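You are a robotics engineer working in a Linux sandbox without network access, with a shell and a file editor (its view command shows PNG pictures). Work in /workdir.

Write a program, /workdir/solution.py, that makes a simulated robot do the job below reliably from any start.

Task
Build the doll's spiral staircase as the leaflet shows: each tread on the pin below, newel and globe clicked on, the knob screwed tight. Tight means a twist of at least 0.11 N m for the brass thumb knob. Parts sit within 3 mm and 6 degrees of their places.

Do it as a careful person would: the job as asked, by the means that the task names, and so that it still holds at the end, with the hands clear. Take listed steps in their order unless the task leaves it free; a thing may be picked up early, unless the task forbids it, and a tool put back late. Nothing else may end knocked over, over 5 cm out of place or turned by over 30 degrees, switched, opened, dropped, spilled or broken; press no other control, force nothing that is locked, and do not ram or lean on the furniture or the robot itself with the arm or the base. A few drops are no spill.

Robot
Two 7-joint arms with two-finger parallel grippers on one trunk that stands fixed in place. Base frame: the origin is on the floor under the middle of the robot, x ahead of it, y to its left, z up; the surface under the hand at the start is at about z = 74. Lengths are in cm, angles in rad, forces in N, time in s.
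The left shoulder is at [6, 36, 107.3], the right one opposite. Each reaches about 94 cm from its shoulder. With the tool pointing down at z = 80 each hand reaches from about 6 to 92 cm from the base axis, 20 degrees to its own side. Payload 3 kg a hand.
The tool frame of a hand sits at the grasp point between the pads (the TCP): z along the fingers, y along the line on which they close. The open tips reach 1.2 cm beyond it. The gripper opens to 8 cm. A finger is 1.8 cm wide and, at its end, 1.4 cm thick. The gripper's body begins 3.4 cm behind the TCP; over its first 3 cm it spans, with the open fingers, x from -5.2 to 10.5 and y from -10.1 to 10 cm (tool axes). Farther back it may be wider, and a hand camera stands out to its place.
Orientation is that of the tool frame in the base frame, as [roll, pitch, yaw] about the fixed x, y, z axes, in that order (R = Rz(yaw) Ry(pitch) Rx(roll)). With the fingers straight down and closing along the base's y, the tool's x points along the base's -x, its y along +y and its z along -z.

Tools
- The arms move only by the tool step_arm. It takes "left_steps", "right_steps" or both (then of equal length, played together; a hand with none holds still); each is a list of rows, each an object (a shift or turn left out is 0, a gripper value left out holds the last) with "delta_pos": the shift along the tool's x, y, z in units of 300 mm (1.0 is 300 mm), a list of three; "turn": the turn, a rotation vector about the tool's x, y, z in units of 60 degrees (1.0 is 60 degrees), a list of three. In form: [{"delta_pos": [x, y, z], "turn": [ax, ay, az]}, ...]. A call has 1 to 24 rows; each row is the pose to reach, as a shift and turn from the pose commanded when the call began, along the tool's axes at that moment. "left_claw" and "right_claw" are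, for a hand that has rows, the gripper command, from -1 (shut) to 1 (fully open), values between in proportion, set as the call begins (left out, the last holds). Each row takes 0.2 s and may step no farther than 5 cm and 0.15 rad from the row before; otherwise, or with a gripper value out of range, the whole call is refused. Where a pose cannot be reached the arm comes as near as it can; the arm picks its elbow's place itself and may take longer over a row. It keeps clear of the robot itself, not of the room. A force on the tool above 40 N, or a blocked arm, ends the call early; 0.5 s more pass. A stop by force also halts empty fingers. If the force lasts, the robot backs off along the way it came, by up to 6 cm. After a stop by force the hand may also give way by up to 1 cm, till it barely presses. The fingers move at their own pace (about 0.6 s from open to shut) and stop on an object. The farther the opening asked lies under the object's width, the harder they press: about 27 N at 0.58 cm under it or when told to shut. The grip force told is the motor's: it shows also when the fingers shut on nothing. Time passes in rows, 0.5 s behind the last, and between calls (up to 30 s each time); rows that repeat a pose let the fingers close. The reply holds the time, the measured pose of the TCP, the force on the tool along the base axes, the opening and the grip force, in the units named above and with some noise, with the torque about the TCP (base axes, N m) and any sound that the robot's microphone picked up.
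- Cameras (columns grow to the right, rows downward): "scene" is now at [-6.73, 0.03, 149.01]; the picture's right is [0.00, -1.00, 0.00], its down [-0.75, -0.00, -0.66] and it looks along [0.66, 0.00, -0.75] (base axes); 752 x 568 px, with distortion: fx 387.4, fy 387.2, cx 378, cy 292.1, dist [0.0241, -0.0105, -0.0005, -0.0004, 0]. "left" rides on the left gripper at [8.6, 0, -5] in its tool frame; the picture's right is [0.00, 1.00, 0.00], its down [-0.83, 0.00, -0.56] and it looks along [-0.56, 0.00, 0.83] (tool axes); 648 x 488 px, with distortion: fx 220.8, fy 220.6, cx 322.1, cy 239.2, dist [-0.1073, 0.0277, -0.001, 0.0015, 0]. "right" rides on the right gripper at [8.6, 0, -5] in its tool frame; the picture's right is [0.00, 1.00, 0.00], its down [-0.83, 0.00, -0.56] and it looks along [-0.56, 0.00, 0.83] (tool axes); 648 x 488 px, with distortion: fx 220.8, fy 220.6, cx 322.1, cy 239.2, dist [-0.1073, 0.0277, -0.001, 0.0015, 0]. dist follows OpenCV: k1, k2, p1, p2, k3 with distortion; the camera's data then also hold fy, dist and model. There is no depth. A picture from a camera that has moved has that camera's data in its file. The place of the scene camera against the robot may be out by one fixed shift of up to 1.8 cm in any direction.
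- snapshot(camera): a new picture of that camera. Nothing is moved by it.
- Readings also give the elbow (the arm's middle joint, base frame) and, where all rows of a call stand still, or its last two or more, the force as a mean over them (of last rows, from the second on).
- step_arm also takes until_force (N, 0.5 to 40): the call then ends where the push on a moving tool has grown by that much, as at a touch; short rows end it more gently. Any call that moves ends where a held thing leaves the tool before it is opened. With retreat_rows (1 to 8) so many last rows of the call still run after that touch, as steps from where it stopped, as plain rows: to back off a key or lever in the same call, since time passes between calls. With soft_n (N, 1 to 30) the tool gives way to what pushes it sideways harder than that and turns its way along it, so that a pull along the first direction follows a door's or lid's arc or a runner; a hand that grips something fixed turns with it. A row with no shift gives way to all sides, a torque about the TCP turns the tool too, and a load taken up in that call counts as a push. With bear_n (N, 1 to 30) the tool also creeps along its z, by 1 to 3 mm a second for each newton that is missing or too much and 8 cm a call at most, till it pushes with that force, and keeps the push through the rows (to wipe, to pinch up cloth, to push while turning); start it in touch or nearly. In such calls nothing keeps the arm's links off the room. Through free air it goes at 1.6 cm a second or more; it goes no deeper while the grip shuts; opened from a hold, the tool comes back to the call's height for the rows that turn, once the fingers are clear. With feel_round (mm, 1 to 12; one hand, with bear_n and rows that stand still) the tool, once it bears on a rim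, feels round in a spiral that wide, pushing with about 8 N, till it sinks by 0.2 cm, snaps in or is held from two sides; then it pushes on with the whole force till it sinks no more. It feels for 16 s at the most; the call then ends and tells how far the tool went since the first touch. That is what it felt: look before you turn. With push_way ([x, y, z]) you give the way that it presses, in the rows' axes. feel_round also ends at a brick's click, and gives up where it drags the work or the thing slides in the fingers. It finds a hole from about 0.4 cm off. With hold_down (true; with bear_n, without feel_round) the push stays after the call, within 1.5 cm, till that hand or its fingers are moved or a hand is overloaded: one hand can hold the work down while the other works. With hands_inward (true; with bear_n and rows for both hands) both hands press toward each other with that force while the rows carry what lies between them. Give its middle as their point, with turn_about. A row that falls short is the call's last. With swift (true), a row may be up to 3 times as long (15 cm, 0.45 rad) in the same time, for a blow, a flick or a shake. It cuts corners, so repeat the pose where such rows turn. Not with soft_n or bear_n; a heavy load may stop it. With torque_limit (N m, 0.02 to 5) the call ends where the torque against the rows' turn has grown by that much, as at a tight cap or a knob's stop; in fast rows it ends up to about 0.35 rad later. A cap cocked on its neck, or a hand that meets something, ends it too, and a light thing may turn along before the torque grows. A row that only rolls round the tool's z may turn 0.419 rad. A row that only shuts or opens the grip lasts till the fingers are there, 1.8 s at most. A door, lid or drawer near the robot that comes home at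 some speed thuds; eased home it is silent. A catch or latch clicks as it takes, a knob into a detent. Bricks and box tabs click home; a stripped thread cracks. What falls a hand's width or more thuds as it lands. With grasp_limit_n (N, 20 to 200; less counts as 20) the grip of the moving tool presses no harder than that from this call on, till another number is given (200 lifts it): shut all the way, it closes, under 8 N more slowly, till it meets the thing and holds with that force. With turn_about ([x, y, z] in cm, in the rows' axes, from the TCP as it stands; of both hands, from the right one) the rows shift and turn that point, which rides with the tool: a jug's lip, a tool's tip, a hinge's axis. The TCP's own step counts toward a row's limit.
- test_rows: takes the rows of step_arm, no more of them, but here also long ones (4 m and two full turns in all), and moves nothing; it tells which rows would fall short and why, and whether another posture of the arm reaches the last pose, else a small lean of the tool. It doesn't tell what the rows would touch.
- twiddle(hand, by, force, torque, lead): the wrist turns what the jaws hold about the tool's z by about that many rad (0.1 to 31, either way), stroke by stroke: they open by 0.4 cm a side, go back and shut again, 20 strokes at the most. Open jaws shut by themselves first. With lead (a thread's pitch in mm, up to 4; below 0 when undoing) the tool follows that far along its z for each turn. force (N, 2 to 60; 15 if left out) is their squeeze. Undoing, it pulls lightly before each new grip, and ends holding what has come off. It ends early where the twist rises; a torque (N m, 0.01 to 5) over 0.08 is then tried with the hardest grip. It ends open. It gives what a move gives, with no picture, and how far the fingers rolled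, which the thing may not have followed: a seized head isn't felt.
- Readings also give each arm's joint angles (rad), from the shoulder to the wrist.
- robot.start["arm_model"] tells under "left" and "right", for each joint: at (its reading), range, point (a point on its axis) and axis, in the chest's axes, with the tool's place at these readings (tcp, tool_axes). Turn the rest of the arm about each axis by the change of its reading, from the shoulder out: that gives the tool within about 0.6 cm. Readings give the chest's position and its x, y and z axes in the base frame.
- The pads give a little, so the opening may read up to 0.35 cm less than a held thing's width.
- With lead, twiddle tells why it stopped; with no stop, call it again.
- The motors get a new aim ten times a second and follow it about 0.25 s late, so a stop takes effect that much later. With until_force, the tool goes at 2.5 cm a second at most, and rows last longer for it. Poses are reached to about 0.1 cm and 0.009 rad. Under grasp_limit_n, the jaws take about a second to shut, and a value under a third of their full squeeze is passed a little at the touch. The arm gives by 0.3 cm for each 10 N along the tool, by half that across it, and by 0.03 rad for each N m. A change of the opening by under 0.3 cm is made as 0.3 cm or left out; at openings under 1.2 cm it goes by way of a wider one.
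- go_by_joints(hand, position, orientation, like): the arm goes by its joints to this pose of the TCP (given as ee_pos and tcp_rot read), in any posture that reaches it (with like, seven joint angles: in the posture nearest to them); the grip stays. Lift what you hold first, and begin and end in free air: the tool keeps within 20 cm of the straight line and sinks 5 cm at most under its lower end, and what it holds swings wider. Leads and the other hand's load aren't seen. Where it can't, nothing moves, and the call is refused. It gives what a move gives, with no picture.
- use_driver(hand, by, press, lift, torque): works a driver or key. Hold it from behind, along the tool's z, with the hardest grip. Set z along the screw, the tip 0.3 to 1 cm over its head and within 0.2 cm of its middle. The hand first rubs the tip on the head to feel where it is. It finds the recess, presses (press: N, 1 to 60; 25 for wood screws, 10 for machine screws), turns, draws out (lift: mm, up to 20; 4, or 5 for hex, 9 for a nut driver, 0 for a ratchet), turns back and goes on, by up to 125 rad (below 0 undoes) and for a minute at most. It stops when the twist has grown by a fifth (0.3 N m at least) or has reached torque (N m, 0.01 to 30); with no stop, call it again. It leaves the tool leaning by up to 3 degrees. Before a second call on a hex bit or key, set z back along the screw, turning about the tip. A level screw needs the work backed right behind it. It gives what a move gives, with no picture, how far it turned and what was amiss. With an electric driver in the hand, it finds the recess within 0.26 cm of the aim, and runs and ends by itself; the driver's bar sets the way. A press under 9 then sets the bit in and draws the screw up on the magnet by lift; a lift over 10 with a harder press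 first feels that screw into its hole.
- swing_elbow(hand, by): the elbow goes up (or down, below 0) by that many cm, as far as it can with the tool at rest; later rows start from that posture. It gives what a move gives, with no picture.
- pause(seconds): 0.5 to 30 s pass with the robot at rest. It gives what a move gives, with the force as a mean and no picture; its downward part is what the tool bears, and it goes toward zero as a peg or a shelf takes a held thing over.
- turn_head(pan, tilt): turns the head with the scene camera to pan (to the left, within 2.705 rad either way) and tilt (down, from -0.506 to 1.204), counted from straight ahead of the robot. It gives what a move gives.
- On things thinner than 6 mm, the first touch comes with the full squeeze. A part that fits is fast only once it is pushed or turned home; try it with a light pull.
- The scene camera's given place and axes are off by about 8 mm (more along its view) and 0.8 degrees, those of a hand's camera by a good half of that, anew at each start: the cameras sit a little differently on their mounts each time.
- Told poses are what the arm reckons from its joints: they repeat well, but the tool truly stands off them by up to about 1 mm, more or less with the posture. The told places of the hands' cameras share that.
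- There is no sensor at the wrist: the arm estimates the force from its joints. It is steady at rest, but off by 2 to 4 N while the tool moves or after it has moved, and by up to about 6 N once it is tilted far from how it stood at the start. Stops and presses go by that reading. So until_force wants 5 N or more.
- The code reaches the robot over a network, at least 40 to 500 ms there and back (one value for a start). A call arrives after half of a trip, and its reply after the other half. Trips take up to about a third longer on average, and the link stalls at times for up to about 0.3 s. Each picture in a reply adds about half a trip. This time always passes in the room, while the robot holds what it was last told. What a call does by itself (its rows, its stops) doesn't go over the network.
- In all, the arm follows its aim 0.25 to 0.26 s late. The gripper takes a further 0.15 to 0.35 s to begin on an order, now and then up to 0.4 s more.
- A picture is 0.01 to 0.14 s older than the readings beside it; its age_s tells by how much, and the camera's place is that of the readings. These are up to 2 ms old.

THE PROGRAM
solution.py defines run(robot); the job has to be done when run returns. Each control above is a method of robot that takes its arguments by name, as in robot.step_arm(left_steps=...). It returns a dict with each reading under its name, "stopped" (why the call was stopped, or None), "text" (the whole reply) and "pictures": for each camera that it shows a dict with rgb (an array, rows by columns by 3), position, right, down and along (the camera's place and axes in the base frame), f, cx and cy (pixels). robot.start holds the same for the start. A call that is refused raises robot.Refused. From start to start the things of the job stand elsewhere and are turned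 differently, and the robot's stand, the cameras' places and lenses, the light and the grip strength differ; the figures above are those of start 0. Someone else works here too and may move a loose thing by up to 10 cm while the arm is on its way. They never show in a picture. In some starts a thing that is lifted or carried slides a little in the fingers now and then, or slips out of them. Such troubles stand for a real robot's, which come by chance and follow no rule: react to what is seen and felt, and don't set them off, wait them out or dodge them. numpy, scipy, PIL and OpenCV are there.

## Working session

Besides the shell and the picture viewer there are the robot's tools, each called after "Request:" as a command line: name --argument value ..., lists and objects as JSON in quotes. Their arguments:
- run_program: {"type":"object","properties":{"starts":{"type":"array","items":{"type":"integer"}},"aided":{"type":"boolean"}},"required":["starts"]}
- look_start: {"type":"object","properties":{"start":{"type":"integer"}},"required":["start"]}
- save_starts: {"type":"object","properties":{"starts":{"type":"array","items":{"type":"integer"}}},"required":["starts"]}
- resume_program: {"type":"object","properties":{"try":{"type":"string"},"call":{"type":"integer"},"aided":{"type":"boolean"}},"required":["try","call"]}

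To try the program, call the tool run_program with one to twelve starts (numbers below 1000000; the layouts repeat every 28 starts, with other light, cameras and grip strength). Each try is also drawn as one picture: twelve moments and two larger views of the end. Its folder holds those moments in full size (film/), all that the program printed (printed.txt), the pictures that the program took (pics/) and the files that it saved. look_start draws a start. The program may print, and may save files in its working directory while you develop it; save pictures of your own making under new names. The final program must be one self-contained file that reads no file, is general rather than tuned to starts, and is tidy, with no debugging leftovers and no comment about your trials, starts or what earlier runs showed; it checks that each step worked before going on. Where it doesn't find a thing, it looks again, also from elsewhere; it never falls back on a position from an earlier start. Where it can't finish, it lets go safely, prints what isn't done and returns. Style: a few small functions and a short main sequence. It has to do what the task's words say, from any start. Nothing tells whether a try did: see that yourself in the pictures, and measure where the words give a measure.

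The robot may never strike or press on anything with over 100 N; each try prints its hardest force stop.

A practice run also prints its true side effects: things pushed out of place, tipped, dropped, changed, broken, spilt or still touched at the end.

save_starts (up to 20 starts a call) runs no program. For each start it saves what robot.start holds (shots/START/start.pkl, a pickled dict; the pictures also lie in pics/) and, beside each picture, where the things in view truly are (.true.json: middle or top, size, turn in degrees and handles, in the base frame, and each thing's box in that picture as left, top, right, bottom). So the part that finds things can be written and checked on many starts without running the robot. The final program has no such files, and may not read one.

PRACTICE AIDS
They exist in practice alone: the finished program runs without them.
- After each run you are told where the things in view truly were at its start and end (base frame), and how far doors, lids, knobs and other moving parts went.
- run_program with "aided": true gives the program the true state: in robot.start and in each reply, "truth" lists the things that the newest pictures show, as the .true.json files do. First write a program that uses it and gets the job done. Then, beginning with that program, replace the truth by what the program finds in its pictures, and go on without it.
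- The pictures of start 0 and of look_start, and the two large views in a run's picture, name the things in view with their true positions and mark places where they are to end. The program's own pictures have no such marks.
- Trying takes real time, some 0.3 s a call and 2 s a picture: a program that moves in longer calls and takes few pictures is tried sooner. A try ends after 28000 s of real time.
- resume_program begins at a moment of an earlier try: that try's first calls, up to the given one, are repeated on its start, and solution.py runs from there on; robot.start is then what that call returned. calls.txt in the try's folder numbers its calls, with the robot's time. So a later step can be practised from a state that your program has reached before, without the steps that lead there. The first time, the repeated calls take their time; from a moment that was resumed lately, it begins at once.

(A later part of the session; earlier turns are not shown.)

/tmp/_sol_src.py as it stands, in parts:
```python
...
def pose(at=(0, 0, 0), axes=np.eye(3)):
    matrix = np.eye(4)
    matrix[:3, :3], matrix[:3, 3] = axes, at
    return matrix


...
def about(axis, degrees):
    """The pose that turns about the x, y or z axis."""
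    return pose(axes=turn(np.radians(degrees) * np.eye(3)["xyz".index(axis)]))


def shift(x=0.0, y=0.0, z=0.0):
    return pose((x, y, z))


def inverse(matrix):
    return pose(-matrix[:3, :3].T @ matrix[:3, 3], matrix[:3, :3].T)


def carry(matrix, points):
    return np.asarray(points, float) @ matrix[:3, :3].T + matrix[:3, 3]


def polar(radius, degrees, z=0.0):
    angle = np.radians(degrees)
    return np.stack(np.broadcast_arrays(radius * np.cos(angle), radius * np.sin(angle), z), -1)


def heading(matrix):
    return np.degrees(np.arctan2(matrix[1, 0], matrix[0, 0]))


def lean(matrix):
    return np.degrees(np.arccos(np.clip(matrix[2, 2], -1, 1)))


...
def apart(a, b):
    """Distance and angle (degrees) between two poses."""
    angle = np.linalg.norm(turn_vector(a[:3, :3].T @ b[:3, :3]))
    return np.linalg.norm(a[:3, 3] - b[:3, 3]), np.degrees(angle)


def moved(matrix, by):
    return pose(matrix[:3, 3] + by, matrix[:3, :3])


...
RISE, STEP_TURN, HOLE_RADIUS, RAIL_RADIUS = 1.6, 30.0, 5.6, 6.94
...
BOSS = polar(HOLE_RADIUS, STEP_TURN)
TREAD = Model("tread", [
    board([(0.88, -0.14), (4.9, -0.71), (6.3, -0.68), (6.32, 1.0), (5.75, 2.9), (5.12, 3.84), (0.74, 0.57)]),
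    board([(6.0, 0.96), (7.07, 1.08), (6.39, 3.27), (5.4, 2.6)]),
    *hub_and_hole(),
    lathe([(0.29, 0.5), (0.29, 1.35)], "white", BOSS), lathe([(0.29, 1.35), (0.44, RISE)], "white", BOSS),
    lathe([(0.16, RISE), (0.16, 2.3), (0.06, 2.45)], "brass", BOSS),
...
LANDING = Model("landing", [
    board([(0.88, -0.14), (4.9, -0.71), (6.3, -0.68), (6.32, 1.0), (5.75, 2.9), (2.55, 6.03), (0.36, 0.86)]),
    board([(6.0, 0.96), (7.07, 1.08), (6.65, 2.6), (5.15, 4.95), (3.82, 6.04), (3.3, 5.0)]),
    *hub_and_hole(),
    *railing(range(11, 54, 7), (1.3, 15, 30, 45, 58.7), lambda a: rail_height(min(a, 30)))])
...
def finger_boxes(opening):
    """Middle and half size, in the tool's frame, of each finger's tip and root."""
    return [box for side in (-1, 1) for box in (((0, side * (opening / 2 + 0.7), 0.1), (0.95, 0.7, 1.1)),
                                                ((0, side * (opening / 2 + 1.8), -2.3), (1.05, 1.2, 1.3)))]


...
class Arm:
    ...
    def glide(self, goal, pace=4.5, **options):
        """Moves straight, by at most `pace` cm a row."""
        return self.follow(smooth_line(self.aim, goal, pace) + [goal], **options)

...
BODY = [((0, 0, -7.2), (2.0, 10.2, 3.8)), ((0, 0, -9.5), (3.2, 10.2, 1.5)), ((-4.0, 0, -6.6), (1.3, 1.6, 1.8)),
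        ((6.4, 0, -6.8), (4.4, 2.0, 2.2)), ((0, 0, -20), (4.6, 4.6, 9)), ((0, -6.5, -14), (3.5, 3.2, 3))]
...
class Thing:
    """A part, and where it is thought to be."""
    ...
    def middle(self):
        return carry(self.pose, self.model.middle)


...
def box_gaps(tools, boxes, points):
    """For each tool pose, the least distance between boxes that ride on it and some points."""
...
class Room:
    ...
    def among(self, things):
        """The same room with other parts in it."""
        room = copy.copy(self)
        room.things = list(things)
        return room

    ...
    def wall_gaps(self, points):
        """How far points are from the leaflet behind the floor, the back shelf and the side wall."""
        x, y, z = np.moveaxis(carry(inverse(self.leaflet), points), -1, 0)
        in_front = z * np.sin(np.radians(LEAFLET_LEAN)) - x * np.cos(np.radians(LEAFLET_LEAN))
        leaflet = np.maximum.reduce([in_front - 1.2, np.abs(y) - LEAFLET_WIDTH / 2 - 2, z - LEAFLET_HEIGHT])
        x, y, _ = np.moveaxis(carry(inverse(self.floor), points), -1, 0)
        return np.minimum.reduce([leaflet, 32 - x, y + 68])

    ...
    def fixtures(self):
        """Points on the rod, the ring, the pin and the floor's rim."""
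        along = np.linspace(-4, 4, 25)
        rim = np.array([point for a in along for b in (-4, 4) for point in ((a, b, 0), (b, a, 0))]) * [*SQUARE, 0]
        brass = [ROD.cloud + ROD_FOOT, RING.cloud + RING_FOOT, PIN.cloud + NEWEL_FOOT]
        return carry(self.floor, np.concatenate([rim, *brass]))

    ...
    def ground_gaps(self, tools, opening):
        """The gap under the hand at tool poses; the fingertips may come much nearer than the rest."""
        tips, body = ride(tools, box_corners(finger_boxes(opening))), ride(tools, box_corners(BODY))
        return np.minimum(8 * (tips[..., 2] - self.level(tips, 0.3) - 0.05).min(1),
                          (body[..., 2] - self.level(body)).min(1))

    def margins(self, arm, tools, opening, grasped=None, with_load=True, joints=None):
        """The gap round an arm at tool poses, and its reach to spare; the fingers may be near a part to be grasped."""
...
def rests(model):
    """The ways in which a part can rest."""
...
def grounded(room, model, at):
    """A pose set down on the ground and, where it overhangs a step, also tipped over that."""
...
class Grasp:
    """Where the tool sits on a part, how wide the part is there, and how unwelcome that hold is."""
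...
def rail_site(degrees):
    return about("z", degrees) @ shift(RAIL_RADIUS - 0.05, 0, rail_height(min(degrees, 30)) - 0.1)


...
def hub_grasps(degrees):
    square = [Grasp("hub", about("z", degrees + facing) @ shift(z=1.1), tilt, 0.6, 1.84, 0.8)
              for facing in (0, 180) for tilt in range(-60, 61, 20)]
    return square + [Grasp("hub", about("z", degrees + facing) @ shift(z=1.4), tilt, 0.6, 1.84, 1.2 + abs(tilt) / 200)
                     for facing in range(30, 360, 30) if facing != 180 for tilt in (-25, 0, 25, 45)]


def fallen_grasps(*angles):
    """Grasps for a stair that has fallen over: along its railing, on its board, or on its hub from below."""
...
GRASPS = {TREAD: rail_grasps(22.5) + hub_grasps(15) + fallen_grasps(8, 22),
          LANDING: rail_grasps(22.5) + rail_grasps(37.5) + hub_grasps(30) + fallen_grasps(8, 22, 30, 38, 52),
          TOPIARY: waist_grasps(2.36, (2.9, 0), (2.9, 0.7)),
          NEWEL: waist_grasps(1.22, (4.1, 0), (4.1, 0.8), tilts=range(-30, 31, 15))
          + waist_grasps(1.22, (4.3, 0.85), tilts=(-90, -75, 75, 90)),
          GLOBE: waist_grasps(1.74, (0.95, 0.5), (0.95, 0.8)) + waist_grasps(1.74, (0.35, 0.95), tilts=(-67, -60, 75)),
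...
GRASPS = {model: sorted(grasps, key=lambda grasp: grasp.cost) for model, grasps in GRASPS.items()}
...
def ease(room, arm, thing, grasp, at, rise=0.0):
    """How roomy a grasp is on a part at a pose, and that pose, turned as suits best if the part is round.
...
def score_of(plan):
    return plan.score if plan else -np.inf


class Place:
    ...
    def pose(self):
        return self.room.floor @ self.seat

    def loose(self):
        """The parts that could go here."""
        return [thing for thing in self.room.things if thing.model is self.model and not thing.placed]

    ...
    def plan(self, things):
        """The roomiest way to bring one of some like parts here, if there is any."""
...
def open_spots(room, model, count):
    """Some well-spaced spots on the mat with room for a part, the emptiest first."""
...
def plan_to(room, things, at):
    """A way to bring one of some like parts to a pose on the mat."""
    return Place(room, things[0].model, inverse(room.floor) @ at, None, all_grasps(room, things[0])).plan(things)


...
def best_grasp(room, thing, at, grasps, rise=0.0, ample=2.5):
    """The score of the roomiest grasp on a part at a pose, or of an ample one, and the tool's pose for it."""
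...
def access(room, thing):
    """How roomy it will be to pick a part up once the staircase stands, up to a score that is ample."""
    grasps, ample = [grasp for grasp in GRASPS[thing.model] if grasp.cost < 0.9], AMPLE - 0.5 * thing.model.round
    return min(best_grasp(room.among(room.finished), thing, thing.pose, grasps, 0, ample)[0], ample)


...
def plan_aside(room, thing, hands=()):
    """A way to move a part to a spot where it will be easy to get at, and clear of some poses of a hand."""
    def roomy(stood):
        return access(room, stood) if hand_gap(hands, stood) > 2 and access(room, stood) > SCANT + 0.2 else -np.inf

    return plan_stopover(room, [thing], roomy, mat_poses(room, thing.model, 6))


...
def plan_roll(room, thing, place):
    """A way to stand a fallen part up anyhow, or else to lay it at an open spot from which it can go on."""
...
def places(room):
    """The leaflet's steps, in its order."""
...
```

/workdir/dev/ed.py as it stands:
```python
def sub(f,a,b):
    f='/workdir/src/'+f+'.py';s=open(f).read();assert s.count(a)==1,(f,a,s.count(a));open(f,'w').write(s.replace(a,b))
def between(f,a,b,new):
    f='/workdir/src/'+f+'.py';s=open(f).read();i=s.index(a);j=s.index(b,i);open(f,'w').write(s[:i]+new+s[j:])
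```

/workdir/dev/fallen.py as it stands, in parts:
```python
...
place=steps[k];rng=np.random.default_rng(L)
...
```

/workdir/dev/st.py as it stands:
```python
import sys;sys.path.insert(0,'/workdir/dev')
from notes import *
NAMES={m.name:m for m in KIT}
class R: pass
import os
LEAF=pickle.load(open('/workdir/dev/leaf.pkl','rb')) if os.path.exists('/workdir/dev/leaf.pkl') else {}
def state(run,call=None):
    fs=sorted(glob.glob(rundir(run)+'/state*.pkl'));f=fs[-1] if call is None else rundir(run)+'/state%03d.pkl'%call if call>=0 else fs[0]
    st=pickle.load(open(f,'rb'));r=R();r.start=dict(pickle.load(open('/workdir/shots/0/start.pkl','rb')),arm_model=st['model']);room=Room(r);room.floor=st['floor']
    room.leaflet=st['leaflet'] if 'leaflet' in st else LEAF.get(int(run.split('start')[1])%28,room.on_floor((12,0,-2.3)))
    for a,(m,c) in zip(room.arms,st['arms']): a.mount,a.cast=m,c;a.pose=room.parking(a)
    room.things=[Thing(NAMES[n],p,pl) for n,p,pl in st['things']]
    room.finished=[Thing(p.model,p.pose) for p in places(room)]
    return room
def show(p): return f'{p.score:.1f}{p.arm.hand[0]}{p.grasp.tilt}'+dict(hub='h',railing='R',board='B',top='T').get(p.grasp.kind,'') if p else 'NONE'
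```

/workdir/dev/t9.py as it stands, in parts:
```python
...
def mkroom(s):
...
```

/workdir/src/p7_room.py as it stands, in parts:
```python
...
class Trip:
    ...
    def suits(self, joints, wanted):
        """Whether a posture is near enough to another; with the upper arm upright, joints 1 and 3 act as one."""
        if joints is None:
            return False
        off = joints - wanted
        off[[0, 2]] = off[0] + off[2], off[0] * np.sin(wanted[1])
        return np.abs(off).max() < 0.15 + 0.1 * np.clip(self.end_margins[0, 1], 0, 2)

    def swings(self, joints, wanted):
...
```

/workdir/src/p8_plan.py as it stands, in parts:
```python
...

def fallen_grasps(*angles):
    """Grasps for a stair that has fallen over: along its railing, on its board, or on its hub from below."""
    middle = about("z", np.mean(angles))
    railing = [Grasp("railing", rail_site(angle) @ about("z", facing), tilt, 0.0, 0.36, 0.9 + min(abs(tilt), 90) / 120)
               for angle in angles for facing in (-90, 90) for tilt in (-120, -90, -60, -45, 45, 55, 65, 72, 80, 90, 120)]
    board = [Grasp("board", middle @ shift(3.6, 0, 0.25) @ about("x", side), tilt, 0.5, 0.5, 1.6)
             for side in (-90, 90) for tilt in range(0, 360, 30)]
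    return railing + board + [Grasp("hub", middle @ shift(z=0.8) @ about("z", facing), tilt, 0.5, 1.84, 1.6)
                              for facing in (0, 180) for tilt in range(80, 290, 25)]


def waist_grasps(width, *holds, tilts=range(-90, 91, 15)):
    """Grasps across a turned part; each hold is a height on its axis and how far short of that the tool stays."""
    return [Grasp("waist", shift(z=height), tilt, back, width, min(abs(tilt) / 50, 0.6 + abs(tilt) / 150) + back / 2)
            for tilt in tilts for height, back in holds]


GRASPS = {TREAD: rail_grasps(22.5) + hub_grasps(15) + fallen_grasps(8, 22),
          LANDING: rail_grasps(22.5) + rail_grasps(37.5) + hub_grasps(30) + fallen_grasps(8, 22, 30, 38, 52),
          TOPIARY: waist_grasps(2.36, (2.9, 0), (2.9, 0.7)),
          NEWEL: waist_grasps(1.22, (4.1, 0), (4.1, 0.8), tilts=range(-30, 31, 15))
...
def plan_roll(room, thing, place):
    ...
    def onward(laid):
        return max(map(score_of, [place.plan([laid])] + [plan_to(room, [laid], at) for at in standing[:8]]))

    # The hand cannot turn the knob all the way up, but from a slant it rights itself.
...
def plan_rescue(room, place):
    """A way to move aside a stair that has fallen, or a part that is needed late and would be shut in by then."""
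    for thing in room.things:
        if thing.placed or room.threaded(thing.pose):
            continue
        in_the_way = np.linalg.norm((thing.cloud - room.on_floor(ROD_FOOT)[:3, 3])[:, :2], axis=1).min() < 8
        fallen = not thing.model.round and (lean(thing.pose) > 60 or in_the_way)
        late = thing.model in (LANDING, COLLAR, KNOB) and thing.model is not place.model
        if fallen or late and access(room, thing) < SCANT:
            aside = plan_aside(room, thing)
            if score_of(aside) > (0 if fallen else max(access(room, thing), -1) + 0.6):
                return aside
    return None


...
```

```bash
cd /workdir; cat > /tmp/e2.py <<'EOF'
import sys;sys.path.insert(0,'/workdir/dev')
from st import *
room=state('035_start88',387)
print('floor',room.floor[:3,3],heading(room.floor))
for t in room.things:
    if not t.model.round and lean(t.pose)>60:
        print(t.model.name,t.pose[:3,3].round(1),lean(t.pose).round(),t.middle.round(1),'axes',t.pose[:3,:3].round(2).tolist())
        for nm,rm in (('room',room),('bare',room.among([t]))):
            res=[]
            for g in GRASPS[t.model]:
                for arm in room.arms:
                    s,_=ease(rm,arm,t,g,t.pose)
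                    if s>-9: res.append((round(s-g.cost,2),g.kind,g.tilt,arm.hand[0],round(lean(t.pose@g.pose))))
            print(nm,sorted(res)[::-1][:14])
        t0=time.time();p=plan_aside(room,t);print(show(p),time.time()-t0)
        print('spots',[ (inverse(room.floor)@pose(s))[:2,3].round().tolist() for s in open_spots(room,t.model,6)])
EOF
OMP_NUM_THREADS=1 python /tmp/e2.py; ls runs/035_start88/film | head -20
```

```text
floor [70.422 -7.967 76.415] 0.024316066609327055
tread [59.4 -2.8 76.2] 99.0 [63.7 -0.2 76.9] axes [[0.12, 0.16, 0.98], [0.99, 0.03, -0.13], [-0.05, 0.99, -0.15]]
room []
bare []
NONE 0.0036885738372802734
spots [[0.0, -30.0], [0.0, 21.0], [-15.0, 27.0], [-15.0, -30.0]]
landing [ 77.5 -23.9  76.4] 98.0 [ 73.  -21.3  78.1] axes [[-0.93, -0.14, -0.34], [-0.35, 0.09, 0.93], [-0.1, 0.99, -0.13]]
room []
bare []
NONE 0.0037088394165039062
spots [[0.0, -30.0], [0.0, 21.0], [-15.0, 27.0], [-15.0, -30.0]]
00_0s.png
01_30s.png
02_58s.png
03_121s.png
04_152s.png
05_215s.png
06_296s.png
07_407s.png
08_520s.png
09_720s.png
10_846s.png
11_944s.png
```

```bash
cd /workdir; for r in runs/032_* runs/033_*; do echo "$r: $(grep -E '^SUMMARY' $r/printed.txt | cut -c1-420) // $(grep -E '^(Not done|The staircase)' $r/printed.txt | cut -c1-150)"; done; cat dev/drop.py; nproc
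```

```text
runs/032_start68: SUMMARY t 1481.6 calls 702 | c235 the newel does not click on | c374 the globe does not click on | c376 no room to set the globe down | c423 the fingers cannot get at the globe | c499 the fingers cannot get at the globe | c573 the fingers cannot get at the globe | c615 the fingers cannot get at the globe | c657 the fingers cannot get at the globe | c699 the fingers cannot get at the globe | c699 the globe could not b // Not done: the globe could not be put in its place. The knob is not tight; not in place: {'landing': 1, 'tread': 11, 'knob': 1, 'globe': 1, 'collar': 1
runs/032_start70: SUMMARY t 1670.3 calls 773 | c50 the tread is not where it should be | c369 refused go_by_joints // The staircase stands and its knob is tight.
runs/032_start73: SUMMARY t 1846.8 calls 778 | c386 refused go_by_joints | c569 the fingers cannot get at the landing | c604 the fingers cannot get at the landing | c638 the fingers cannot get at the landing | c672 the fingers cannot get at the landing | c706 the fingers cannot get at the landing | c741 the fingers cannot get at the landing | c775 the fingers cannot get at the landing | c775 the landing could not be put in its place // Not done: the landing could not be put in its place. The knob is not tight; not in place: {'landing': 1, 'knob': 1, 'collar': 1}
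runs/032_start76: SUMMARY t 718.2 calls 346 | c114 the topiary is not where it should be | c153 the fingers cannot get at the topiary | c191 the fingers cannot get at the topiary | c229 the fingers cannot get at the topiary | c267 the fingers cannot get at the topiary | c305 the fingers cannot get at the topiary | c343 the fingers cannot get at the topiary | c343 the topiary could not be put in its place // Not done: the topiary could not be put in its place. The knob is not tight; not in place: {'landing': 1, 'tread': 11, 'topiary': 1, 'newel': 1, 'knob'
runs/032_start79: SUMMARY t 1367.6 calls 632 | c551 the fingers cannot get at the knob // The staircase stands and its knob is tight.
runs/032_start81: SUMMARY t 1490.4 calls 696 | c532 the landing has slipped out of the fingers // The staircase stands and its knob is tight.
runs/032_start86: SUMMARY t 2012.5 calls 889 | c177 the globe does not find its way on | c290 the globe does not click on | c292 no room to set the globe down // The staircase stands and its knob is tight.
runs/032_start87: SUMMARY t 1589.0 calls 751 | c61 the topiary sits too far askew in the fingers | c75 the topiary is not where it should be | c599 the collar has slipped out of the fingers | c646 the collar has slipped out of the fingers // The staircase stands and its knob is tight.
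runs/033_start101: SUMMARY t 1771.1 calls 809 | c367 refused go_by_joints | c368 refused go_by_joints | c583 the fingers cannot get at the knob | c624 the fingers cannot get at the knob | c658 the fingers cannot get at the knob | c693 the fingers cannot get at the knob | c732 the fingers cannot get at the knob | c766 the fingers cannot get at the knob | c805 the fingers cannot get at the knob | c805 the knob could not be put in its pla // Not done: the knob could not be put in its place. The knob is not tight; not in place: {'knob': 1}
runs/033_start104: SUMMARY t 1519.6 calls 654 | c381 refused go_by_joints // The staircase stands and its knob is tight.
runs/033_start105: SUMMARY t 1551.6 calls 748 | c356 the tread has slipped out of the fingers | c504 the tread has slipped out of the fingers | c544 the fingers cannot get at the tread | c584 the fingers cannot get at the tread | c624 the fingers cannot get at the tread | c664 the fingers cannot get at the tread | c705 the fingers cannot get at the tread | c745 the fingers cannot get at the tread | c745 the tread could not be put in it // Not done: the tread could not be put in its place. The knob is not tight; not in place: {'landing': 1, 'tread': 2, 'knob': 1, 'collar': 1}
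runs/033_start114: SUMMARY t 1034.1 calls 470 | c167 the fingers met something on the way to the globe | c216 the fingers cannot get at the globe | c262 the fingers cannot get at the globe | c310 the fingers cannot get at the globe | c356 the fingers cannot get at the globe | c420 the fingers met something on the way to the globe | c467 the fingers cannot get at the globe | c467 the globe could not be put in its place // Not done: the globe could not be put in its place. The knob is not tight; not in place: {'landing': 1, 'tread': 11, 'knob': 1, 'globe': 1, 'collar': 1
runs/033_start88: SUMMARY t 1404.1 calls 595 |  // The staircase stands and its knob is tight.
runs/033_start90: SUMMARY t 2179.6 calls 976 | c143 the fingers cannot get at the globe | c259 the globe does not sit right yet | c456 the tread has slipped out of the fingers | c718 the fingers cannot get at the tread | c761 the fingers cannot get at the tread | c803 the fingers cannot get at the tread | c845 the fingers cannot get at the tread | c887 the fingers cannot get at the tread | c929 the fingers cannot get at the tread | c9 // Not done: the tread could not be put in its place. The knob is not tight; not in place: {'landing': 1, 'tread': 1, 'knob': 1, 'collar': 1}
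runs/033_start96: SUMMARY t 2086.4 calls 952 | c98 the topiary is not where it should be | c224 the fingers met something on the way to the globe | c557 the tread has slipped out of the fingers | c611 refused go_by_joints | c750 the tread sits too far askew in the fingers // The staircase stands and its knob is tight.
runs/033_start97: SUMMARY t 1430.5 calls 654 |  // The staircase stands and its knob is tight.
class Enough(Exception): pass
def odd_truth(robot):
    T={}
    for (n,c),t in robot.truth.items():
        if t.get('tilt',0)>25: T[n,tuple(np.round(c))]=t
    robot.truth.clear()
    return ' '.join(f"{t['name'][-7:]}{t['centre']}L{t['tilt']}" for t in T.values())
def drop(room,place,rng):
    thing=None
    for _ in range(4):
        plan=choose(room,place)
        if not take(room,plan): continue
        if plan.thing.model is not place.model: set_down(room,plan.arm,plan.target);continue
        arm=plan.arm;start=arm.pose
        for _ in range(12):
            f=rng.uniform(0,.6);h=rng.uniform(3,14)
            goal=moved(start,f*(place.pose-plan.start)[:3,3]*[1,1,0]+h*UP)
            if np.min(room.margins(arm,[goal],arm.opening))>1 and room.reach(arm,goal): break
        print('DROP c%d'%room.robot.calls,place.model.name,(arm.pose@arm.held)[:3,3].round(1));LOG.append('DROP '+place.model.name)
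        arm.load=None;arm.grip(plan.grasp.opening);room.robot.pause(seconds=2);room.robot.truth.clear()
        for a in room.arms: free_hand(room,a)
        look_again(room,place);print('TRUE',odd_truth(room.robot));save_state(room)
        return
_put=put
def put(room,plan):
    if plan.thing.model is not COLLAR: return _put(room,plan)
    with contextlib.suppress(Trouble): _put(room,plan)
    plan.thing.placed=True;plan.thing.pose=plan.place.pose
_look=look_again;LOOKS=[0]
def look_again(room,place):
    LOOKS[0]+=1
    if LOOKS[0]>3: raise Enough()
    _look(room,place)
def run(robot):
    rng=np.random.default_rng(int(abs(robot.start['left_ee_pos'][1]*100+robot.start['right_ee_pos'][0]*10000)))
    robot=Spy(robot);room=Room(robot);get_bearings(room);steps=list(places(room));room.finished=[Thing(p.model,p.pose) for p in steps]
    first=[[('d',0)],[('d',1)],[('',1),('d',2)]][rng.integers(3)];last=[('d',15 if rng.random()<.35 else 16)]
    for what,k in first+[('d',3),('d',4 if rng.random()<.7 else 14)]+last:
        LOOKS[0]=0;place=steps[k]
        try:
            if what: drop(room,place,rng)
            if k==14: place=steps[4]
            fill(room,place)
            t=[t for t in room.things if not t.placed and not t.model.round and lean(t.pose)>40];LOG.append('OK'+' but lying'*len(t))
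        except (Trouble,Enough):
            LOG.append('GAVE UP')
            for a in room.arms:
                with contextlib.suppress(Trouble): free_hand(room,a)
            if k==1 and first[-1][1]==2 or k==3: break
        if robot.time>1500: break
    summary()
2
```

```bash
cd /workdir; cat dev/fallen.py; cat dev/notes.py | head -30; cat dev/t9.py
```

```text
"""plans for fallen parts: python fallen.py LAYOUT MODEL STEP RESTS"""
import sys;sys.path.insert(0,'/workdir/dev')
from t9 import *
L,name,k=int(sys.argv[1]),sys.argv[2],int(sys.argv[3]);model={m.name:m for m in KIT}[name]
room=mkroom(L);steps=list(places(room));room.finished=[Thing(p.model,p.pose) for p in steps]
place=steps[k];rng=np.random.default_rng(L)
for p in steps[:k]:
    if p.loose(): t=p.loose()[0];t.pose,t.placed=p.pose,True
    else: room.things.append(Thing(p.model,p.pose,True))
base=[t for t in room.things if t.model is not model or t.placed]
for r in map(int,sys.argv[4].split(',')):
  rest=rests(model)[r];n=0
  while n<int(os.environ.get('N',6)):
    xy=np.array([rng.uniform(-22,9),rng.uniform(-35,35)]);h=rng.uniform(0,360)
    at=next(grounded(room,model,pose(carry(room.floor,(*xy,0)))@about('z',h)@rest));th=Thing(model,at);room.things=[Thing(t.model,t.pose,t.placed) for t in base]+[th]
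    gap=cKDTree(np.concatenate([t.cloud for t in base]+[room.fixtures()])).query(th.cloud)[0].min()
    if gap<.3 or room.wall_gaps(th.cloud).min()<-1: continue
    n+=1;t0=time.time();print(name,'rest',r,rest[2,:3].round(2),xy.round(),round(h),'gap %.1f'%gap,do(room,place,''),round(time.time()-t0),flush=True)
import sys;sys.path.insert(0,'/workdir/dev')
from data import *
ALL={m.name:m for m in globals().copy().values() if isinstance(m,Model)}
def rundir(run): return glob.glob(f'/workdir/runs/{run}*')[0]
import functools
@functools.cache
def picmap(run):
    P=sorted((f for f in glob.glob(rundir(run)+'/pics/*.png') if '/000_' not in f),key=lambda f:int(f.split('/')[-1].split('_')[0]))
    C=[int(l.split()[0]) for l in open(rundir(run)+'/calls.txt') if 'snapshot' in l]
    return dict(zip(C[::-1],P[::-1]))
def mkview(d,run):
    v=View.__new__(View);v.__dict__.update(d)
    v.rgb=np.float32(d['rgb'] if 'rgb' in d else cv2.imread(picmap(run)[d['key']])[...,::-1]);return v.balance(d['cast'])
def load(run,n):
    N=pickle.load(open(rundir(run)+f'/note{n:03d}.pkl','rb'));N['views']=[mkview(d,run) for d in N['views']];return N
if __name__=='__main__':
    ims=[];L=[];full='-f' in sys.argv;a=[x for x in sys.argv[1:] if x[0]!='-'];size=320 if '-s' in sys.argv else 400
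    for n in a[1:]:
        for n in (range(int(n.split(':')[0]),int(n.split(':')[1])+1) if ':' in n else [int(n)]):
            N=load(a[0],n)
            for v in N['views'][-1:] if '-l' in sys.argv else N['views']:
                if full:
                    im=np.uint8(v.rgb).copy();P=outline(v,ALL[N['model']],N['at'])[0]
                    for q in v.project(carry(N['at'],P))[::3]: im[np.clip(int(q[1]+.5),0,487),np.clip(int(q[0]+.5),0,647)]=(0,255,0)
                    ims.append(im[::-1,::-1][70:])
                else: ims.append(overlay(v,ALL[N['model']],N['at'],size,pad=20 if '-w' in sys.argv else 8))
                L.append(f"{n} {N['tag']} {N['quality']:.2f}")
    mont(ims,min(len(ims),3 if full else (6 if size==320 else 5)),labels=L)
import sys;sys.path.insert(0,'/workdir/dev')
from data import *
class R: pass
FLOORS=[(65.4,2),(60.4,2),(65.4,2),(55.4,7),(70.4,-8),(70.4,-3),(65.4,-13),(75.4,2),(60.4,-3),(55.4,-8),(60.4,2),(70.4,-8),(75.4,-8),(75.4,-3),(75.4,-3),(65.4,2),(65.4,-8),(75.4,-8),(70.4,-8),(65.4,2),(75.4,-13),(75.4,-8),(70.4,7),(55.4,2),(75.4,-3),(70.4,-8),(65.4,2),(55.4,7)]
def mkroom(s):
    r=R();r.start=pickle.load(open(f'/workdir/shots/{s}/start.pkl','rb'));room=Room(r)
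    T={}
    for f in glob.glob(f'/workdir/shots/{s}/pics/*.true.json'):
        for t in json.load(open(f))['things']: T[(t['name'],tuple(t['centre']))]=t
    T=[t for t in T.values() if t['name'] in MODELS]
    room.floor=shift(*FLOORS[s%28],76.3)
    room.leaflet=pickle.load(open('/workdir/dev/leaf.pkl','rb')).get(s%28,room.on_floor((14,0,-2.3)))
    room.things=[Thing(MODELS[t['name']],true_pose(t)) for t in T]
    for t in room.things:
        if t.model.round: t.pose[:3,:3]=np.eye(3)
    for t in room.things: t.pose[2,3]=room.level(t.cloud[t.model.cloud[:,2]<.1]).max()
    for a in room.arms:a.pose=room.parking(a)
    room.pegs=np.reshape([t.pose[:3,3] for t in room.things if t.model is NEWEL],(-1,3))
    return room
def show(p): return f'{p.score:.1f}{p.arm.hand[0]}{p.grasp.tilt}'+dict(hub='h',railing='R',board='B',top='T').get(p.grasp.kind,'') if p else 'NONE'
def do(room,place,name):
    if not place.loose(): room.things.append(Thing(place.model,place.pose,True));return ''
    o=name+':'
    for _ in range(6):
        try: p=choose(room,place)
        except Trouble:
            t=place.loose()[0];t.pose=place.pose;t.placed=True;return o+'NONE'
        p.thing.pose=p.target
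        if p.place is place: p.thing.placed=True;return o+show(p)
        o+='('+p.thing.model.name[:3]+show(p)+')'
    return o+'LOOP'
if __name__=='__main__':
  for s in map(int,sys.argv[1:]):
    room=mkroom(s);t0=time.time();out=[];room.finished=[Thing(p.model,p.pose) for p in places(room)]
    for n,place in zip('top new glo 0 1 2 3 4 5 6 7 8 9 10 11 col knob'.split(),places(room)): out.append(do(room,place,n))
    print(s,room.floor[:2,3],' '.join(out),round(time.time()-t0),flush=True)
```

```bash
cd /workdir; cat > /tmp/e3.py <<'EOF'
import sys;sys.path.insert(0,'/workdir/dev')
from t9 import *
def board_g(sites): return [Grasp("board", shift(x, y, 0.25) @ about("x", side), tilt, 0.5, 0.5, 1.6) for x,y in sites for side in (-90, 90) for tilt in range(0, 360, 30)]
def bal_g(angles,z): return [Grasp("bal", about("z",a)@shift(RAIL_RADIUS-.05,0,z)@about("z",facing),tilt,0.0,0.36,1.6) for a in angles for facing in (-90,90) for tilt in (-135,-110,-90,-70,-45,45,70,90,110,135)]
def boss_g(): return [Grasp("boss", pose(BOSS)@shift(z=1.1)@about("z",facing),tilt,0.4,0.8,1.6) for facing in range(0,360,45) for tilt in (-90,-60,-30,0,30,60,90)]
for model in (TREAD,LANDING): print(model.name,[(r[2,:3].round(2).tolist()) for r in rests(model)])
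model=TREAD
sets=dict(old=GRASPS[model],b1=board_g([(3.8,2.0)]),b2=board_g([(5.4,0.2)]),b3=board_g([(2.5,.7)]),bal=bal_g((13,23),3.8),boss=boss_g())
from collections import Counter
C=Counter()
for L,k in ((4,4),(9,7),(13,10),(20,13),(1,6),(7,12)):
  room=mkroom(L);steps=list(places(room));rng=np.random.default_rng(L)
  for p in steps[:k]:
    if p.loose(): t=p.loose()[0];t.pose,t.placed=p.pose,True
  base=list(room.things);base.remove([t for t in base if t.model is model and not t.placed][0])
  for r in range(1,len(rests(model))):
    rest=rests(model)[r];n=0
    while n<5:
      xy=np.array([rng.uniform(-22,9),rng.uniform(-30,30)]);h=rng.uniform(0,360)
      at=next(grounded(room,model,pose(carry(room.floor,(*xy,0)))@about('z',h)@rest));th=Thing(model,at);room.things=base+[th]
      gap=cKDTree(np.concatenate([t.cloud for t in base]+[room.fixtures()])).query(th.cloud)[0].min()
      if gap<.3 or room.wall_gaps(th.cloud).min()<-1: continue
      n+=1;room.known.clear()
      res={nm:best_grasp(room,th,at,g,ample=-1.4)[1] is not None for nm,g in sets.items()}
      C[r,'n']+=1
      for nm,v in res.items(): C[r,nm]+=v;C[r,'+'+nm]+=v and not res['old']
      C[r,'any']+=any(res.values())
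  print(L,flush=True)
for r in range(1,len(rests(model))): print(r,{k[1]:v for k,v in C.items() if k[0]==r})
EOF
time OMP_NUM_THREADS=1 timeout 560 python /tmp/e3.py
```

```text
tread [[0.0, 0.0, 1.0], [0.41, 0.48, -0.78], [-0.91, 0.4, 0.07], [-0.01, 0.42, -0.91], [-0.06, 0.99, -0.14], [0.45, -0.88, -0.13], [0.18, 0.85, -0.49], [-0.37, -0.93, -0.0], [-0.73, 0.68, -0.0], [-0.95, -0.31, 0.0]]
landing [[0.0, 0.0, 1.0], [0.41, 0.48, -0.78], [-0.91, 0.4, 0.07], [-0.06, 0.99, -0.14], [-0.01, 0.42, -0.91], [0.84, -0.53, -0.13], [-0.73, 0.68, 0.0], [-0.13, -0.99, 0.0], [-0.0, 0.0, -1.0], [-0.88, -0.48, 0.0]]
4
9
13
20
1
7
1 {'n': 30, 'old': 2, '+old': 0, 'b1': 0, '+b1': 0, 'b2': 0, '+b2': 0, 'b3': 0, '+b3': 0, 'bal': 0, '+bal': 0, 'boss': 0, '+boss': 0, 'any': 2}
2 {'n': 30, 'old': 27, '+old': 0, 'b1': 0, '+b1': 0, 'b2': 0, '+b2': 0, 'b3': 16, '+b3': 0, 'bal': 0, '+bal': 0, 'boss': 17, '+boss': 0, 'any': 27}
3 {'n': 30, 'old': 25, '+old': 0, 'b1': 0, '+b1': 0, 'b2': 0, '+b2': 0, 'b3': 0, '+b3': 0, 'bal': 0, '+bal': 0, 'boss': 14, '+boss': 0, 'any': 25}
4 {'n': 30, 'old': 24, '+old': 0, 'b1': 0, '+b1': 0, 'b2': 0, '+b2': 0, 'b3': 22, '+b3': 0, 'bal': 23, '+bal': 1, 'boss': 2, '+boss': 0, 'any': 25}
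5 {'n': 30, 'old': 23, '+old': 0, 'b1': 0, '+b1': 0, 'b2': 23, '+b2': 1, 'b3': 21, '+b3': 2, 'bal': 16, '+bal': 0, 'boss': 0, '+boss': 0, 'any': 25}
6 {'n': 30, 'old': 5, '+old': 0, 'b1': 0, '+b1': 0, 'b2': 0, '+b2': 0, 'b3': 12, '+b3': 7, 'bal': 15, '+bal': 11, 'boss': 0, '+boss': 0, 'any': 19}
7 {'n': 30, 'old': 25, '+old': 0, 'b1': 0, '+b1': 0, 'b2': 23, '+b2': 1, 'b3': 20, '+b3': 0, 'bal': 0, '+bal': 0, 'boss': 0, '+boss': 0, 'any': 26}
8 {'n': 30, 'old': 26, '+old': 0, 'b1': 0, '+b1': 0, 'b2': 0, '+b2': 0, 'b3': 20, '+b3': 0, 'bal': 16, '+bal': 1, 'boss': 21, '+boss': 1, 'any': 27}
9 {'n': 30, 'old': 30, '+old': 0, 'b1': 0, '+b1': 0, 'b2': 13, '+b2': 0, 'b3': 0, '+b3': 0, 'bal': 0, '+bal': 0, 'boss': 0, '+boss': 0, 'any': 30}
real	1m54.808s
user	1m53.507s
sys	0m0.119s
```

```bash
cd /workdir; cat > /tmp/e4.py <<'EOF'
import sys;sys.path.insert(0,'/workdir/dev')
from ed import *
between('p8_plan','def fallen_grasps','def waist_grasps','''def fallen_grasps(angles, spots):
    """Grasps for a stair that has fallen over: along its railing, at spots of its board, or on its hub from below."""
    rail = [Grasp("railing", rail_site(angle) @ about("z", facing), tilt, 0.0, 0.36, 0.9 + min(abs(tilt), 90) / 120)
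            for angle in angles for facing in (-90, 90) for tilt in (-120, -90, -60, -45, 45, 55, 65, 72, 80, 90, 120)]
    bars = [Grasp("railing", pose(polar(RAIL_RADIUS, angle, 3.8)) @ about("z", angle + facing), tilt, 0.0, 0.36, 1.8)
            for angle in (13, angles[-1] - 3) for facing in (-90, 90) for tilt in (-135, -110, -90, -70, 70, 90, 110, 135)]
    board = [Grasp("board", shift(*spot, 0.25) @ about("x", side), tilt, 0.5, 0.5, 1.6)
             for spot in spots for side in (-90, 90) for tilt in range(0, 360, 30)]
    hub = [Grasp("hub", shift(z=0.8) @ about("z", np.mean(angles) + facing), tilt, 0.5, 1.84, 1.6)
           for facing in (0, 180) for tilt in range(80, 290, 25)]
    return rail + bars + board + hub


''')
sub('p8_plan','fallen_grasps(8, 22),','fallen_grasps((8, 22), [(3.5, 0.9), (2.5, 0.7), (5.4, 0.2)]),')
sub('p8_plan','hub_grasps(30) + fallen_grasps(8, 22, 30, 38, 52),','hub_grasps(30)\n          + fallen_grasps((8, 22, 30, 38, 52), [(3.1, 1.8), (2.7, 4.4), (5.4, 0.2)]),')
sub('p8_plan','''        return max(map(score_of, [place.plan([laid])] + [plan_to(room, [laid], at) for at in standing[:8]]))
''','''        plans = [plan_to(room, [laid], at) for at in standing[:8]]
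        return max(map(score_of, plans + [place.model is model and place.plan([laid])]))
''')
sub('p8_plan','''            aside = plan_aside(room, thing)
            if score_of(aside) > (0 if fallen else max(access(room, thing), -1) + 0.6):
''','''            aside = plan_aside(room, thing) or fallen and plan_roll(room, thing, place)
            if score_of(aside) > (-np.inf if fallen else max(access(room, thing), -1) + 0.6):
''')
EOF
python /tmp/e4.py; (OMP_NUM_THREADS=1 timeout 570 python /tmp/e2.py | cut -c1-500) & (cd /workdir; N=2 OMP_NUM_THREADS=1 timeout 570 python dev/fallen.py 9 tread 7 4,5,7,2,9,8); wait
```

```text
floor [70.422 -7.967 76.415] 0.024316066609327055
tread [59.4 -2.8 76.2] 99.0 [63.7 -0.2 76.9] axes [[0.12, 0.16, 0.98], [0.99, 0.03, -0.13], [-0.05, 0.99, -0.15]]
room []
bare []
NONE 0.005562782287597656
spots [[0.0, -30.0], [0.0, 21.0], [-15.0, 27.0], [-15.0, -30.0]]
landing [ 77.5 -23.9  76.4] 98.0 [ 73.  -21.3  78.1] axes [[-0.93, -0.14, -0.34], [-0.35, 0.09, 0.93], [-0.1, 0.99, -0.13]]
room [(np.float64(0.29), 'board', 0, 'r', 170), (np.float64(0.22), 'board', 180, 'r', 170)]
bare [(np.float64(0.76), 'board', 0, 'r', 170), (np.float64(0.69), 'board', 180, 'r', 170), (np.float64(-0.73), 'board', 30, 'r', 155)]
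NONE 1.4905691146850586
spots [[0.0, -30.0], [0.0, 21.0], [-15.0, 27.0], [-15.0, -30.0]]
tread rest 4 [-0.06  0.99 -0.14] [  5. -15.] 217 gap 4.0 :(tre0.8r-90R)(tre1.5r90R)1.8r65 52
tread rest 4 [-0.06  0.99 -0.14] [ 2. 15.] 330 gap 0.8 :(tre1.4r30B)(tre1.6l-45)1.9r55 51
tread rest 5 [ 0.45 -0.88 -0.13] [ 5. 29.] 10 gap 13.7 :(tre1.0l80R)1.2r45 4
tread rest 5 [ 0.45 -0.88 -0.13] [-22.  23.] 354 gap 8.6 :(tre0.6r90R)1.2r45 4
tread rest 7 [-0.37 -0.93 -0.  ] [  2. -13.] 254 gap 0.7 :(tre1.2r210B)(tre1.9r-25h)1.9l55 50
tread rest 7 [-0.37 -0.93 -0.  ] [-13.  17.] 101 gap 4.7 :(tre1.6r-25h)2.4r55 3
tread rest 2 [-0.91  0.4   0.07] [ 2. 34.] 355 gap 22.7 :(tre1.1l45h)1.2r45 4
tread rest 2 [-0.91  0.4   0.07] [ 5. 29.] 255 gap 14.0 :(tre1.4l0h)1.2r45 4
tread rest 9 [-0.95 -0.31  0.  ] [-5. 30.] 32 gap 14.8 :(tre1.8l0h)1.2r45 4
tread rest 9 [-0.95 -0.31  0.  ] [  3. -21.] 22 gap 4.1 :(tre1.3r-60h)(tre1.8l0h)1.2r45 59
tread rest 8 [-0.73  0.68 -0.  ] [-18.  32.] 48 gap 18.2 :(tre1.2l-25h)1.9r55 4
tread rest 8 [-0.73  0.68 -0.  ] [-15.  -9.] 224 gap 2.0 :(tre1.9l-25h)2.1l55 3
```

```bash
cd /workdir; cat > /tmp/e5.py <<'EOF'
import sys;sys.path.insert(0,'/workdir/dev')
from ed import *
sub('p8_plan','[(3.5, 0.9), (2.5, 0.7), (5.4, 0.2)]','[(2.9, 1.5), (2.9, 0.3), (5.4, 0.2)]')
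sub('p9_hands','''            return False
    if arm.glide(start @ grasp.pose, 0.6, until_force=9)["stopped"]:
''','''            return False
        if grasp.kind == "top":
            start = moved(plan.start, thing.middle - carry(plan.start, thing.model.middle))
    if arm.glide(start @ grasp.pose, 0.6, until_force=9)["stopped"] and apart(arm.pose, start @ grasp.pose)[0] > 0.35:
''')
EOF
python /tmp/e5.py; (OMP_NUM_THREADS=1 timeout 570 python /tmp/e2.py | cut -c1-500) ; grep -A14 "PLAN c76" runs/035_start114/printed.txt | cut -c1-200; sed -n 88,95p runs/035_start114/calls.txt | cut -c1-250;  sed -n 70,76p runs/035_start114/joints.txt | cut -c1-150
```

```text
floor [70.422 -7.967 76.415] 0.024316066609327055
tread [59.4 -2.8 76.2] 99.0 [63.7 -0.2 76.9] axes [[0.12, 0.16, 0.98], [0.99, 0.03, -0.13], [-0.05, 0.99, -0.15]]
room []
bare []
NONE 0.0059168338775634766
spots [[0.0, -30.0], [0.0, 21.0], [-15.0, 27.0], [-15.0, -30.0]]
landing [ 77.5 -23.9  76.4] 98.0 [ 73.  -21.3  78.1] axes [[-0.93, -0.14, -0.34], [-0.35, 0.09, 0.93], [-0.1, 0.99, -0.13]]
room [(np.float64(0.29), 'board', 0, 'r', 170), (np.float64(0.22), 'board', 180, 'r', 170)]
bare [(np.float64(0.76), 'board', 0, 'r', 170), (np.float64(0.69), 'board', 180, 'r', 170), (np.float64(-0.73), 'board', 30, 'r', 155)]
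NONE 1.4094054698944092
spots [[0.0, -30.0], [0.0, 21.0], [-15.0, 27.0], [-15.0, -30.0]]
PLAN c76 globe z6.3 STOPOVER globe left top 0 score 0.58 from [43.7 10.8 74.7] lean 70 (109s)
   SWING 85 off [-0.03  0.    0.03  0.   -0.   -0.    0.  ] q2 0.08 dt 2.4
   SWING 86 off [-0.06  0.    0.06 -0.   -0.01  0.    0.  ] q2 0.08 dt 2.4
   SWING 87 off [-0.1   0.    0.09 -0.   -0.02  0.    0.01] q2 0.08 dt 2.4
   SWING 88 off [-0.13  0.    0.13 -0.   -0.03  0.    0.02] q2 0.08 dt 2.3
[6] c90 refit globe at [43.74 10.71 74.78] [-35.1 -69.9  56. ] d [0. 0. 0.] [-0.9  0.2  0.2] q 0.74
[7] c90 refit globe at [43.74 10.71 74.78] [-35.1 -69.9  56. ] d [0. 0. 0.] [-0.9  0.2  0.2] q 0.65
[8] c92 refit globe at [43.75 10.73 74.81] [-34.8 -72.5  58. ] d [-0.   -0.   -0.01] [-0.8  1.1  0.1] q 0.48
   STOP 93 step_arm stopped in row 11 (left 
   TROUBLE c93 the fingers met something on the way to the globe
PLAN c97 tread z0.0 right rail 55 score 2.40 from [ 49.  -30.3  75. ] lean 0 (2s)
   SWING 99 off [-0.02  0.    0.02 -0.   -0.    0.    0.  ] q2 0.12 dt 2.5
   SWING 100 off [-0.05 -0.    0.05  0.   -0.02 -0.    0.01] q2 0.25 dt 2.5
[9] c103 refit tread at [ 49.06 -30.46  75.  ] [  -0.1   -0.3 -177.7] d [ 0.01 -0.12  0.01] [-0.1 -0.3 -0. ] q 0.60
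[10] c105 refit tread at [ 49.05 -30.44  74.97] [   0.    -0.4 -177.7] d [-0.01  0.02 -0.03] [ 0.1 -0.1 -0. ] q 0.57
88 217.9 s go_by_joints
89 219.5 s step_arm
90 219.7 s snapshot
91 223.8 s step_arm
92 224.0 s snapshot
93 229.5 s step_arm
94 230.5 s step_arm
95 231.4 s step_arm
[106, [[68.01, 48.0, 108.02], [3.14, 0.002, 3.141], [-0.154, 0.246, -0.042, 1.723, 0.01, 1.171, -0.197], [-1.3, 0.4, 0.1]], [[42.78, -33.33, 81.75], [
[107, [[68.01, 48.0, 108.02], [3.14, 0.002, 3.141], [-0.154, 0.246, -0.042, 1.723, 0.01, 1.171, -0.197], [-1.5, 0.4, 0.0]], [[42.77, -33.33, 81.76], [
[108, [[68.01, 47.99, 108.02], [3.14, 0.002, 3.141], [-0.154, 0.246, -0.042, 1.723, 0.01, 1.171, -0.197], [-1.4, 0.4, 0.0]], [[42.8, -33.32, 84.74], [
[109, [[68.01, 48.0, 108.01], [3.14, 0.002, 3.141], [-0.154, 0.246, -0.042, 1.723, 0.01, 1.171, -0.197], [-0.5, 0.4, 0.8]], [[51.79, -16.64, 95.28], [
[110, [[68.01, 48.0, 108.02], [3.14, 0.002, 3.141], [-0.154, 0.246, -0.042, 1.723, 0.01, 1.171, -0.197], [-0.8, 0.5, 1.0]], [[51.73, -16.68, 95.27], [
[111, [[68.01, 48.0, 108.02], [3.14, 0.002, 3.141], [-0.154, 0.246, -0.042, 1.723, 0.01, 1.171, -0.197], [-0.6, 0.5, 0.9]], [[51.73, -16.68, 95.27], [
[112, [[68.01, 48.0, 108.02], [3.14, 0.002, 3.141], [-0.154, 0.246, -0.042, 1.723, 0.01, 1.171, -0.197], [-0.7, 0.4, 0.8]], [[51.73, -16.68, 95.27], [
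```

```bash
cd /workdir; grep -E "^\[(91|93|94)," runs/035_start114/joints.txt | cut -c1-170; python dev/notes.py 035_start114 -w 8 2>&1 | tail -1; cat > /tmp/e6.py <<'EOF'
import sys;sys.path.insert(0,'/workdir/dev')
from st import *
room=state('035_start88',387)
t=[t for t in room.things if t.model is TREAD and lean(t.pose)>60][0]
for g in GRASPS[TREAD]:
    T=t.pose@g.pose
    if g.kind=='board' and lean(T)>140:
        print(g.pose[:3,3].round(1),g.tilt,round(lean(T)),T[:3,3].round(1),room.ground_gaps(T[None],g.opening).round(2),3*box_gaps(T[None],BODY+finger_boxes(g.opening),t.cloud).round(2),box_gaps(T[None],BODY+finger_boxes(g.opening),room.fixtures()).round(2),[np.round(room.among([]).margins(a,[T],g.opening),1).ravel().tolist() for a in room.arms])
EOF
python /tmp/e6.py
```

```text
[91, [[42.38, 11.4, 78.49], [3.065, -0.122, -0.068], [0.365, 0.349, 0.117, 2.623, -0.539, 0.033, -2.206], [1.4, 1.1, 0.1]], [[67.99, -44.05, 107.95], [-3.14, -0.002, -3.1
[93, [[42.56, 11.08, 75.6], [3.058, -0.152, -0.052], [0.574, 0.456, -0.091, 2.588, -0.595, -0.091, -2.107], [-0.1, -0.3, 2.1]], [[68.0, -44.03, 107.96], [-3.14, -0.002, -
[94, [[42.55, 11.07, 75.61], [3.056, -0.152, -0.051], [0.572, 0.456, -0.091, 2.59, -0.595, -0.093, -2.107], [-0.1, 0.3, 1.5]], [[67.99, -44.04, 107.95], [-3.14, -0.002, -
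[2.9 2.  0.3] 0 171 [60.3  0.1 78. ] [-0.7] [1.71] [0.24] [[-0.7, 12.4], [-0.7, -5.7]]
[2.6 1.9 0.3] 30 152 [60.3 -0.2 77.9] [-3.16] [2.55] [0.] [[-3.2, 7.0], [-3.2, 3.9]]
[3.2 1.9 0.3] 330 146 [60.4  0.3 77.9] [-3.53] [0.] [0.09] [[-3.5, 12.5], [-3.5, -3.3]]
[2.6 1.9 0.2] 150 152 [60.3 -0.2 77.9] [-3.16] [2.55] [0.] [[-3.2, -5.5], [-3.2, 12.9]]
[2.9 2.  0.2] 180 171 [60.3  0.1 78. ] [-0.7] [1.71] [0.24] [[-0.7, -1.0], [-0.7, 11.8]]
[3.2 1.9 0.2] 210 146 [60.4  0.3 77.9] [-3.53] [0.] [0.09] [[-3.5, 8.4], [-3.5, 3.9]]
[2.9 0.8 0.3] 0 171 [60.2  0.  76.8] [-10.18] [1.26] [0.] [[-10.2, 12.1], [-10.2, -5.7]]
[2.6 0.7 0.3] 30 152 [60.1 -0.2 76.7] [-12.64] [2.43] [0.] [[-12.6, 7.0], [-12.6, 4.1]]
[3.2 0.7 0.3] 330 146 [60.2  0.3 76.7] [-13.01] [0.] [0.] [[-13.0, 12.1], [-13.0, -3.3]]
[2.6 0.7 0.2] 150 152 [60.1 -0.2 76.7] [-12.64] [2.43] [0.] [[-12.6, -5.6], [-12.6, 12.6]]
[2.9 0.8 0.2] 180 171 [60.2  0.  76.8] [-10.18] [1.26] [0.] [[-10.2, -1.1], [-10.2, 11.8]]
[3.2 0.7 0.2] 210 146 [60.2  0.3 76.7] [-13.01] [0.] [0.] [[-13.0, 8.6], [-13.0, 3.9]]
[5.4 0.7 0.3] 0 171 [60.5  2.5 76.6] [-11.2] [0.] [0.] [[-11.2, 12.5], [-11.2, -5.3]]
[5.2 0.6 0.3] 30 152 [60.4  2.3 76.5] [-14.4] [0.] [0.] [[-14.4, 8.2], [-14.4, 3.1]]
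[5.6 0.6 0.3] 330 146 [60.5  2.8 76.5] [-6.62] [0.] [0.] [[-6.6, 12.3], [-6.6, -3.4]]
[5.2 0.6 0.2] 150 152 [60.4  2.3 76.5] [-14.4] [0.] [0.] [[-14.4, -5.4], [-14.4, 12.0]]
[5.4 0.7 0.2] 180 171 [60.5  2.5 76.6] [-11.2] [0.] [0.] [[-11.2, -0.4], [-11.2, 10.2]]
[5.6 0.6 0.2] 210 146 [60.5  2.8 76.5] [-6.62] [0.] [0.] [[-6.6, 9.3], [-6.6, 2.1]]
```

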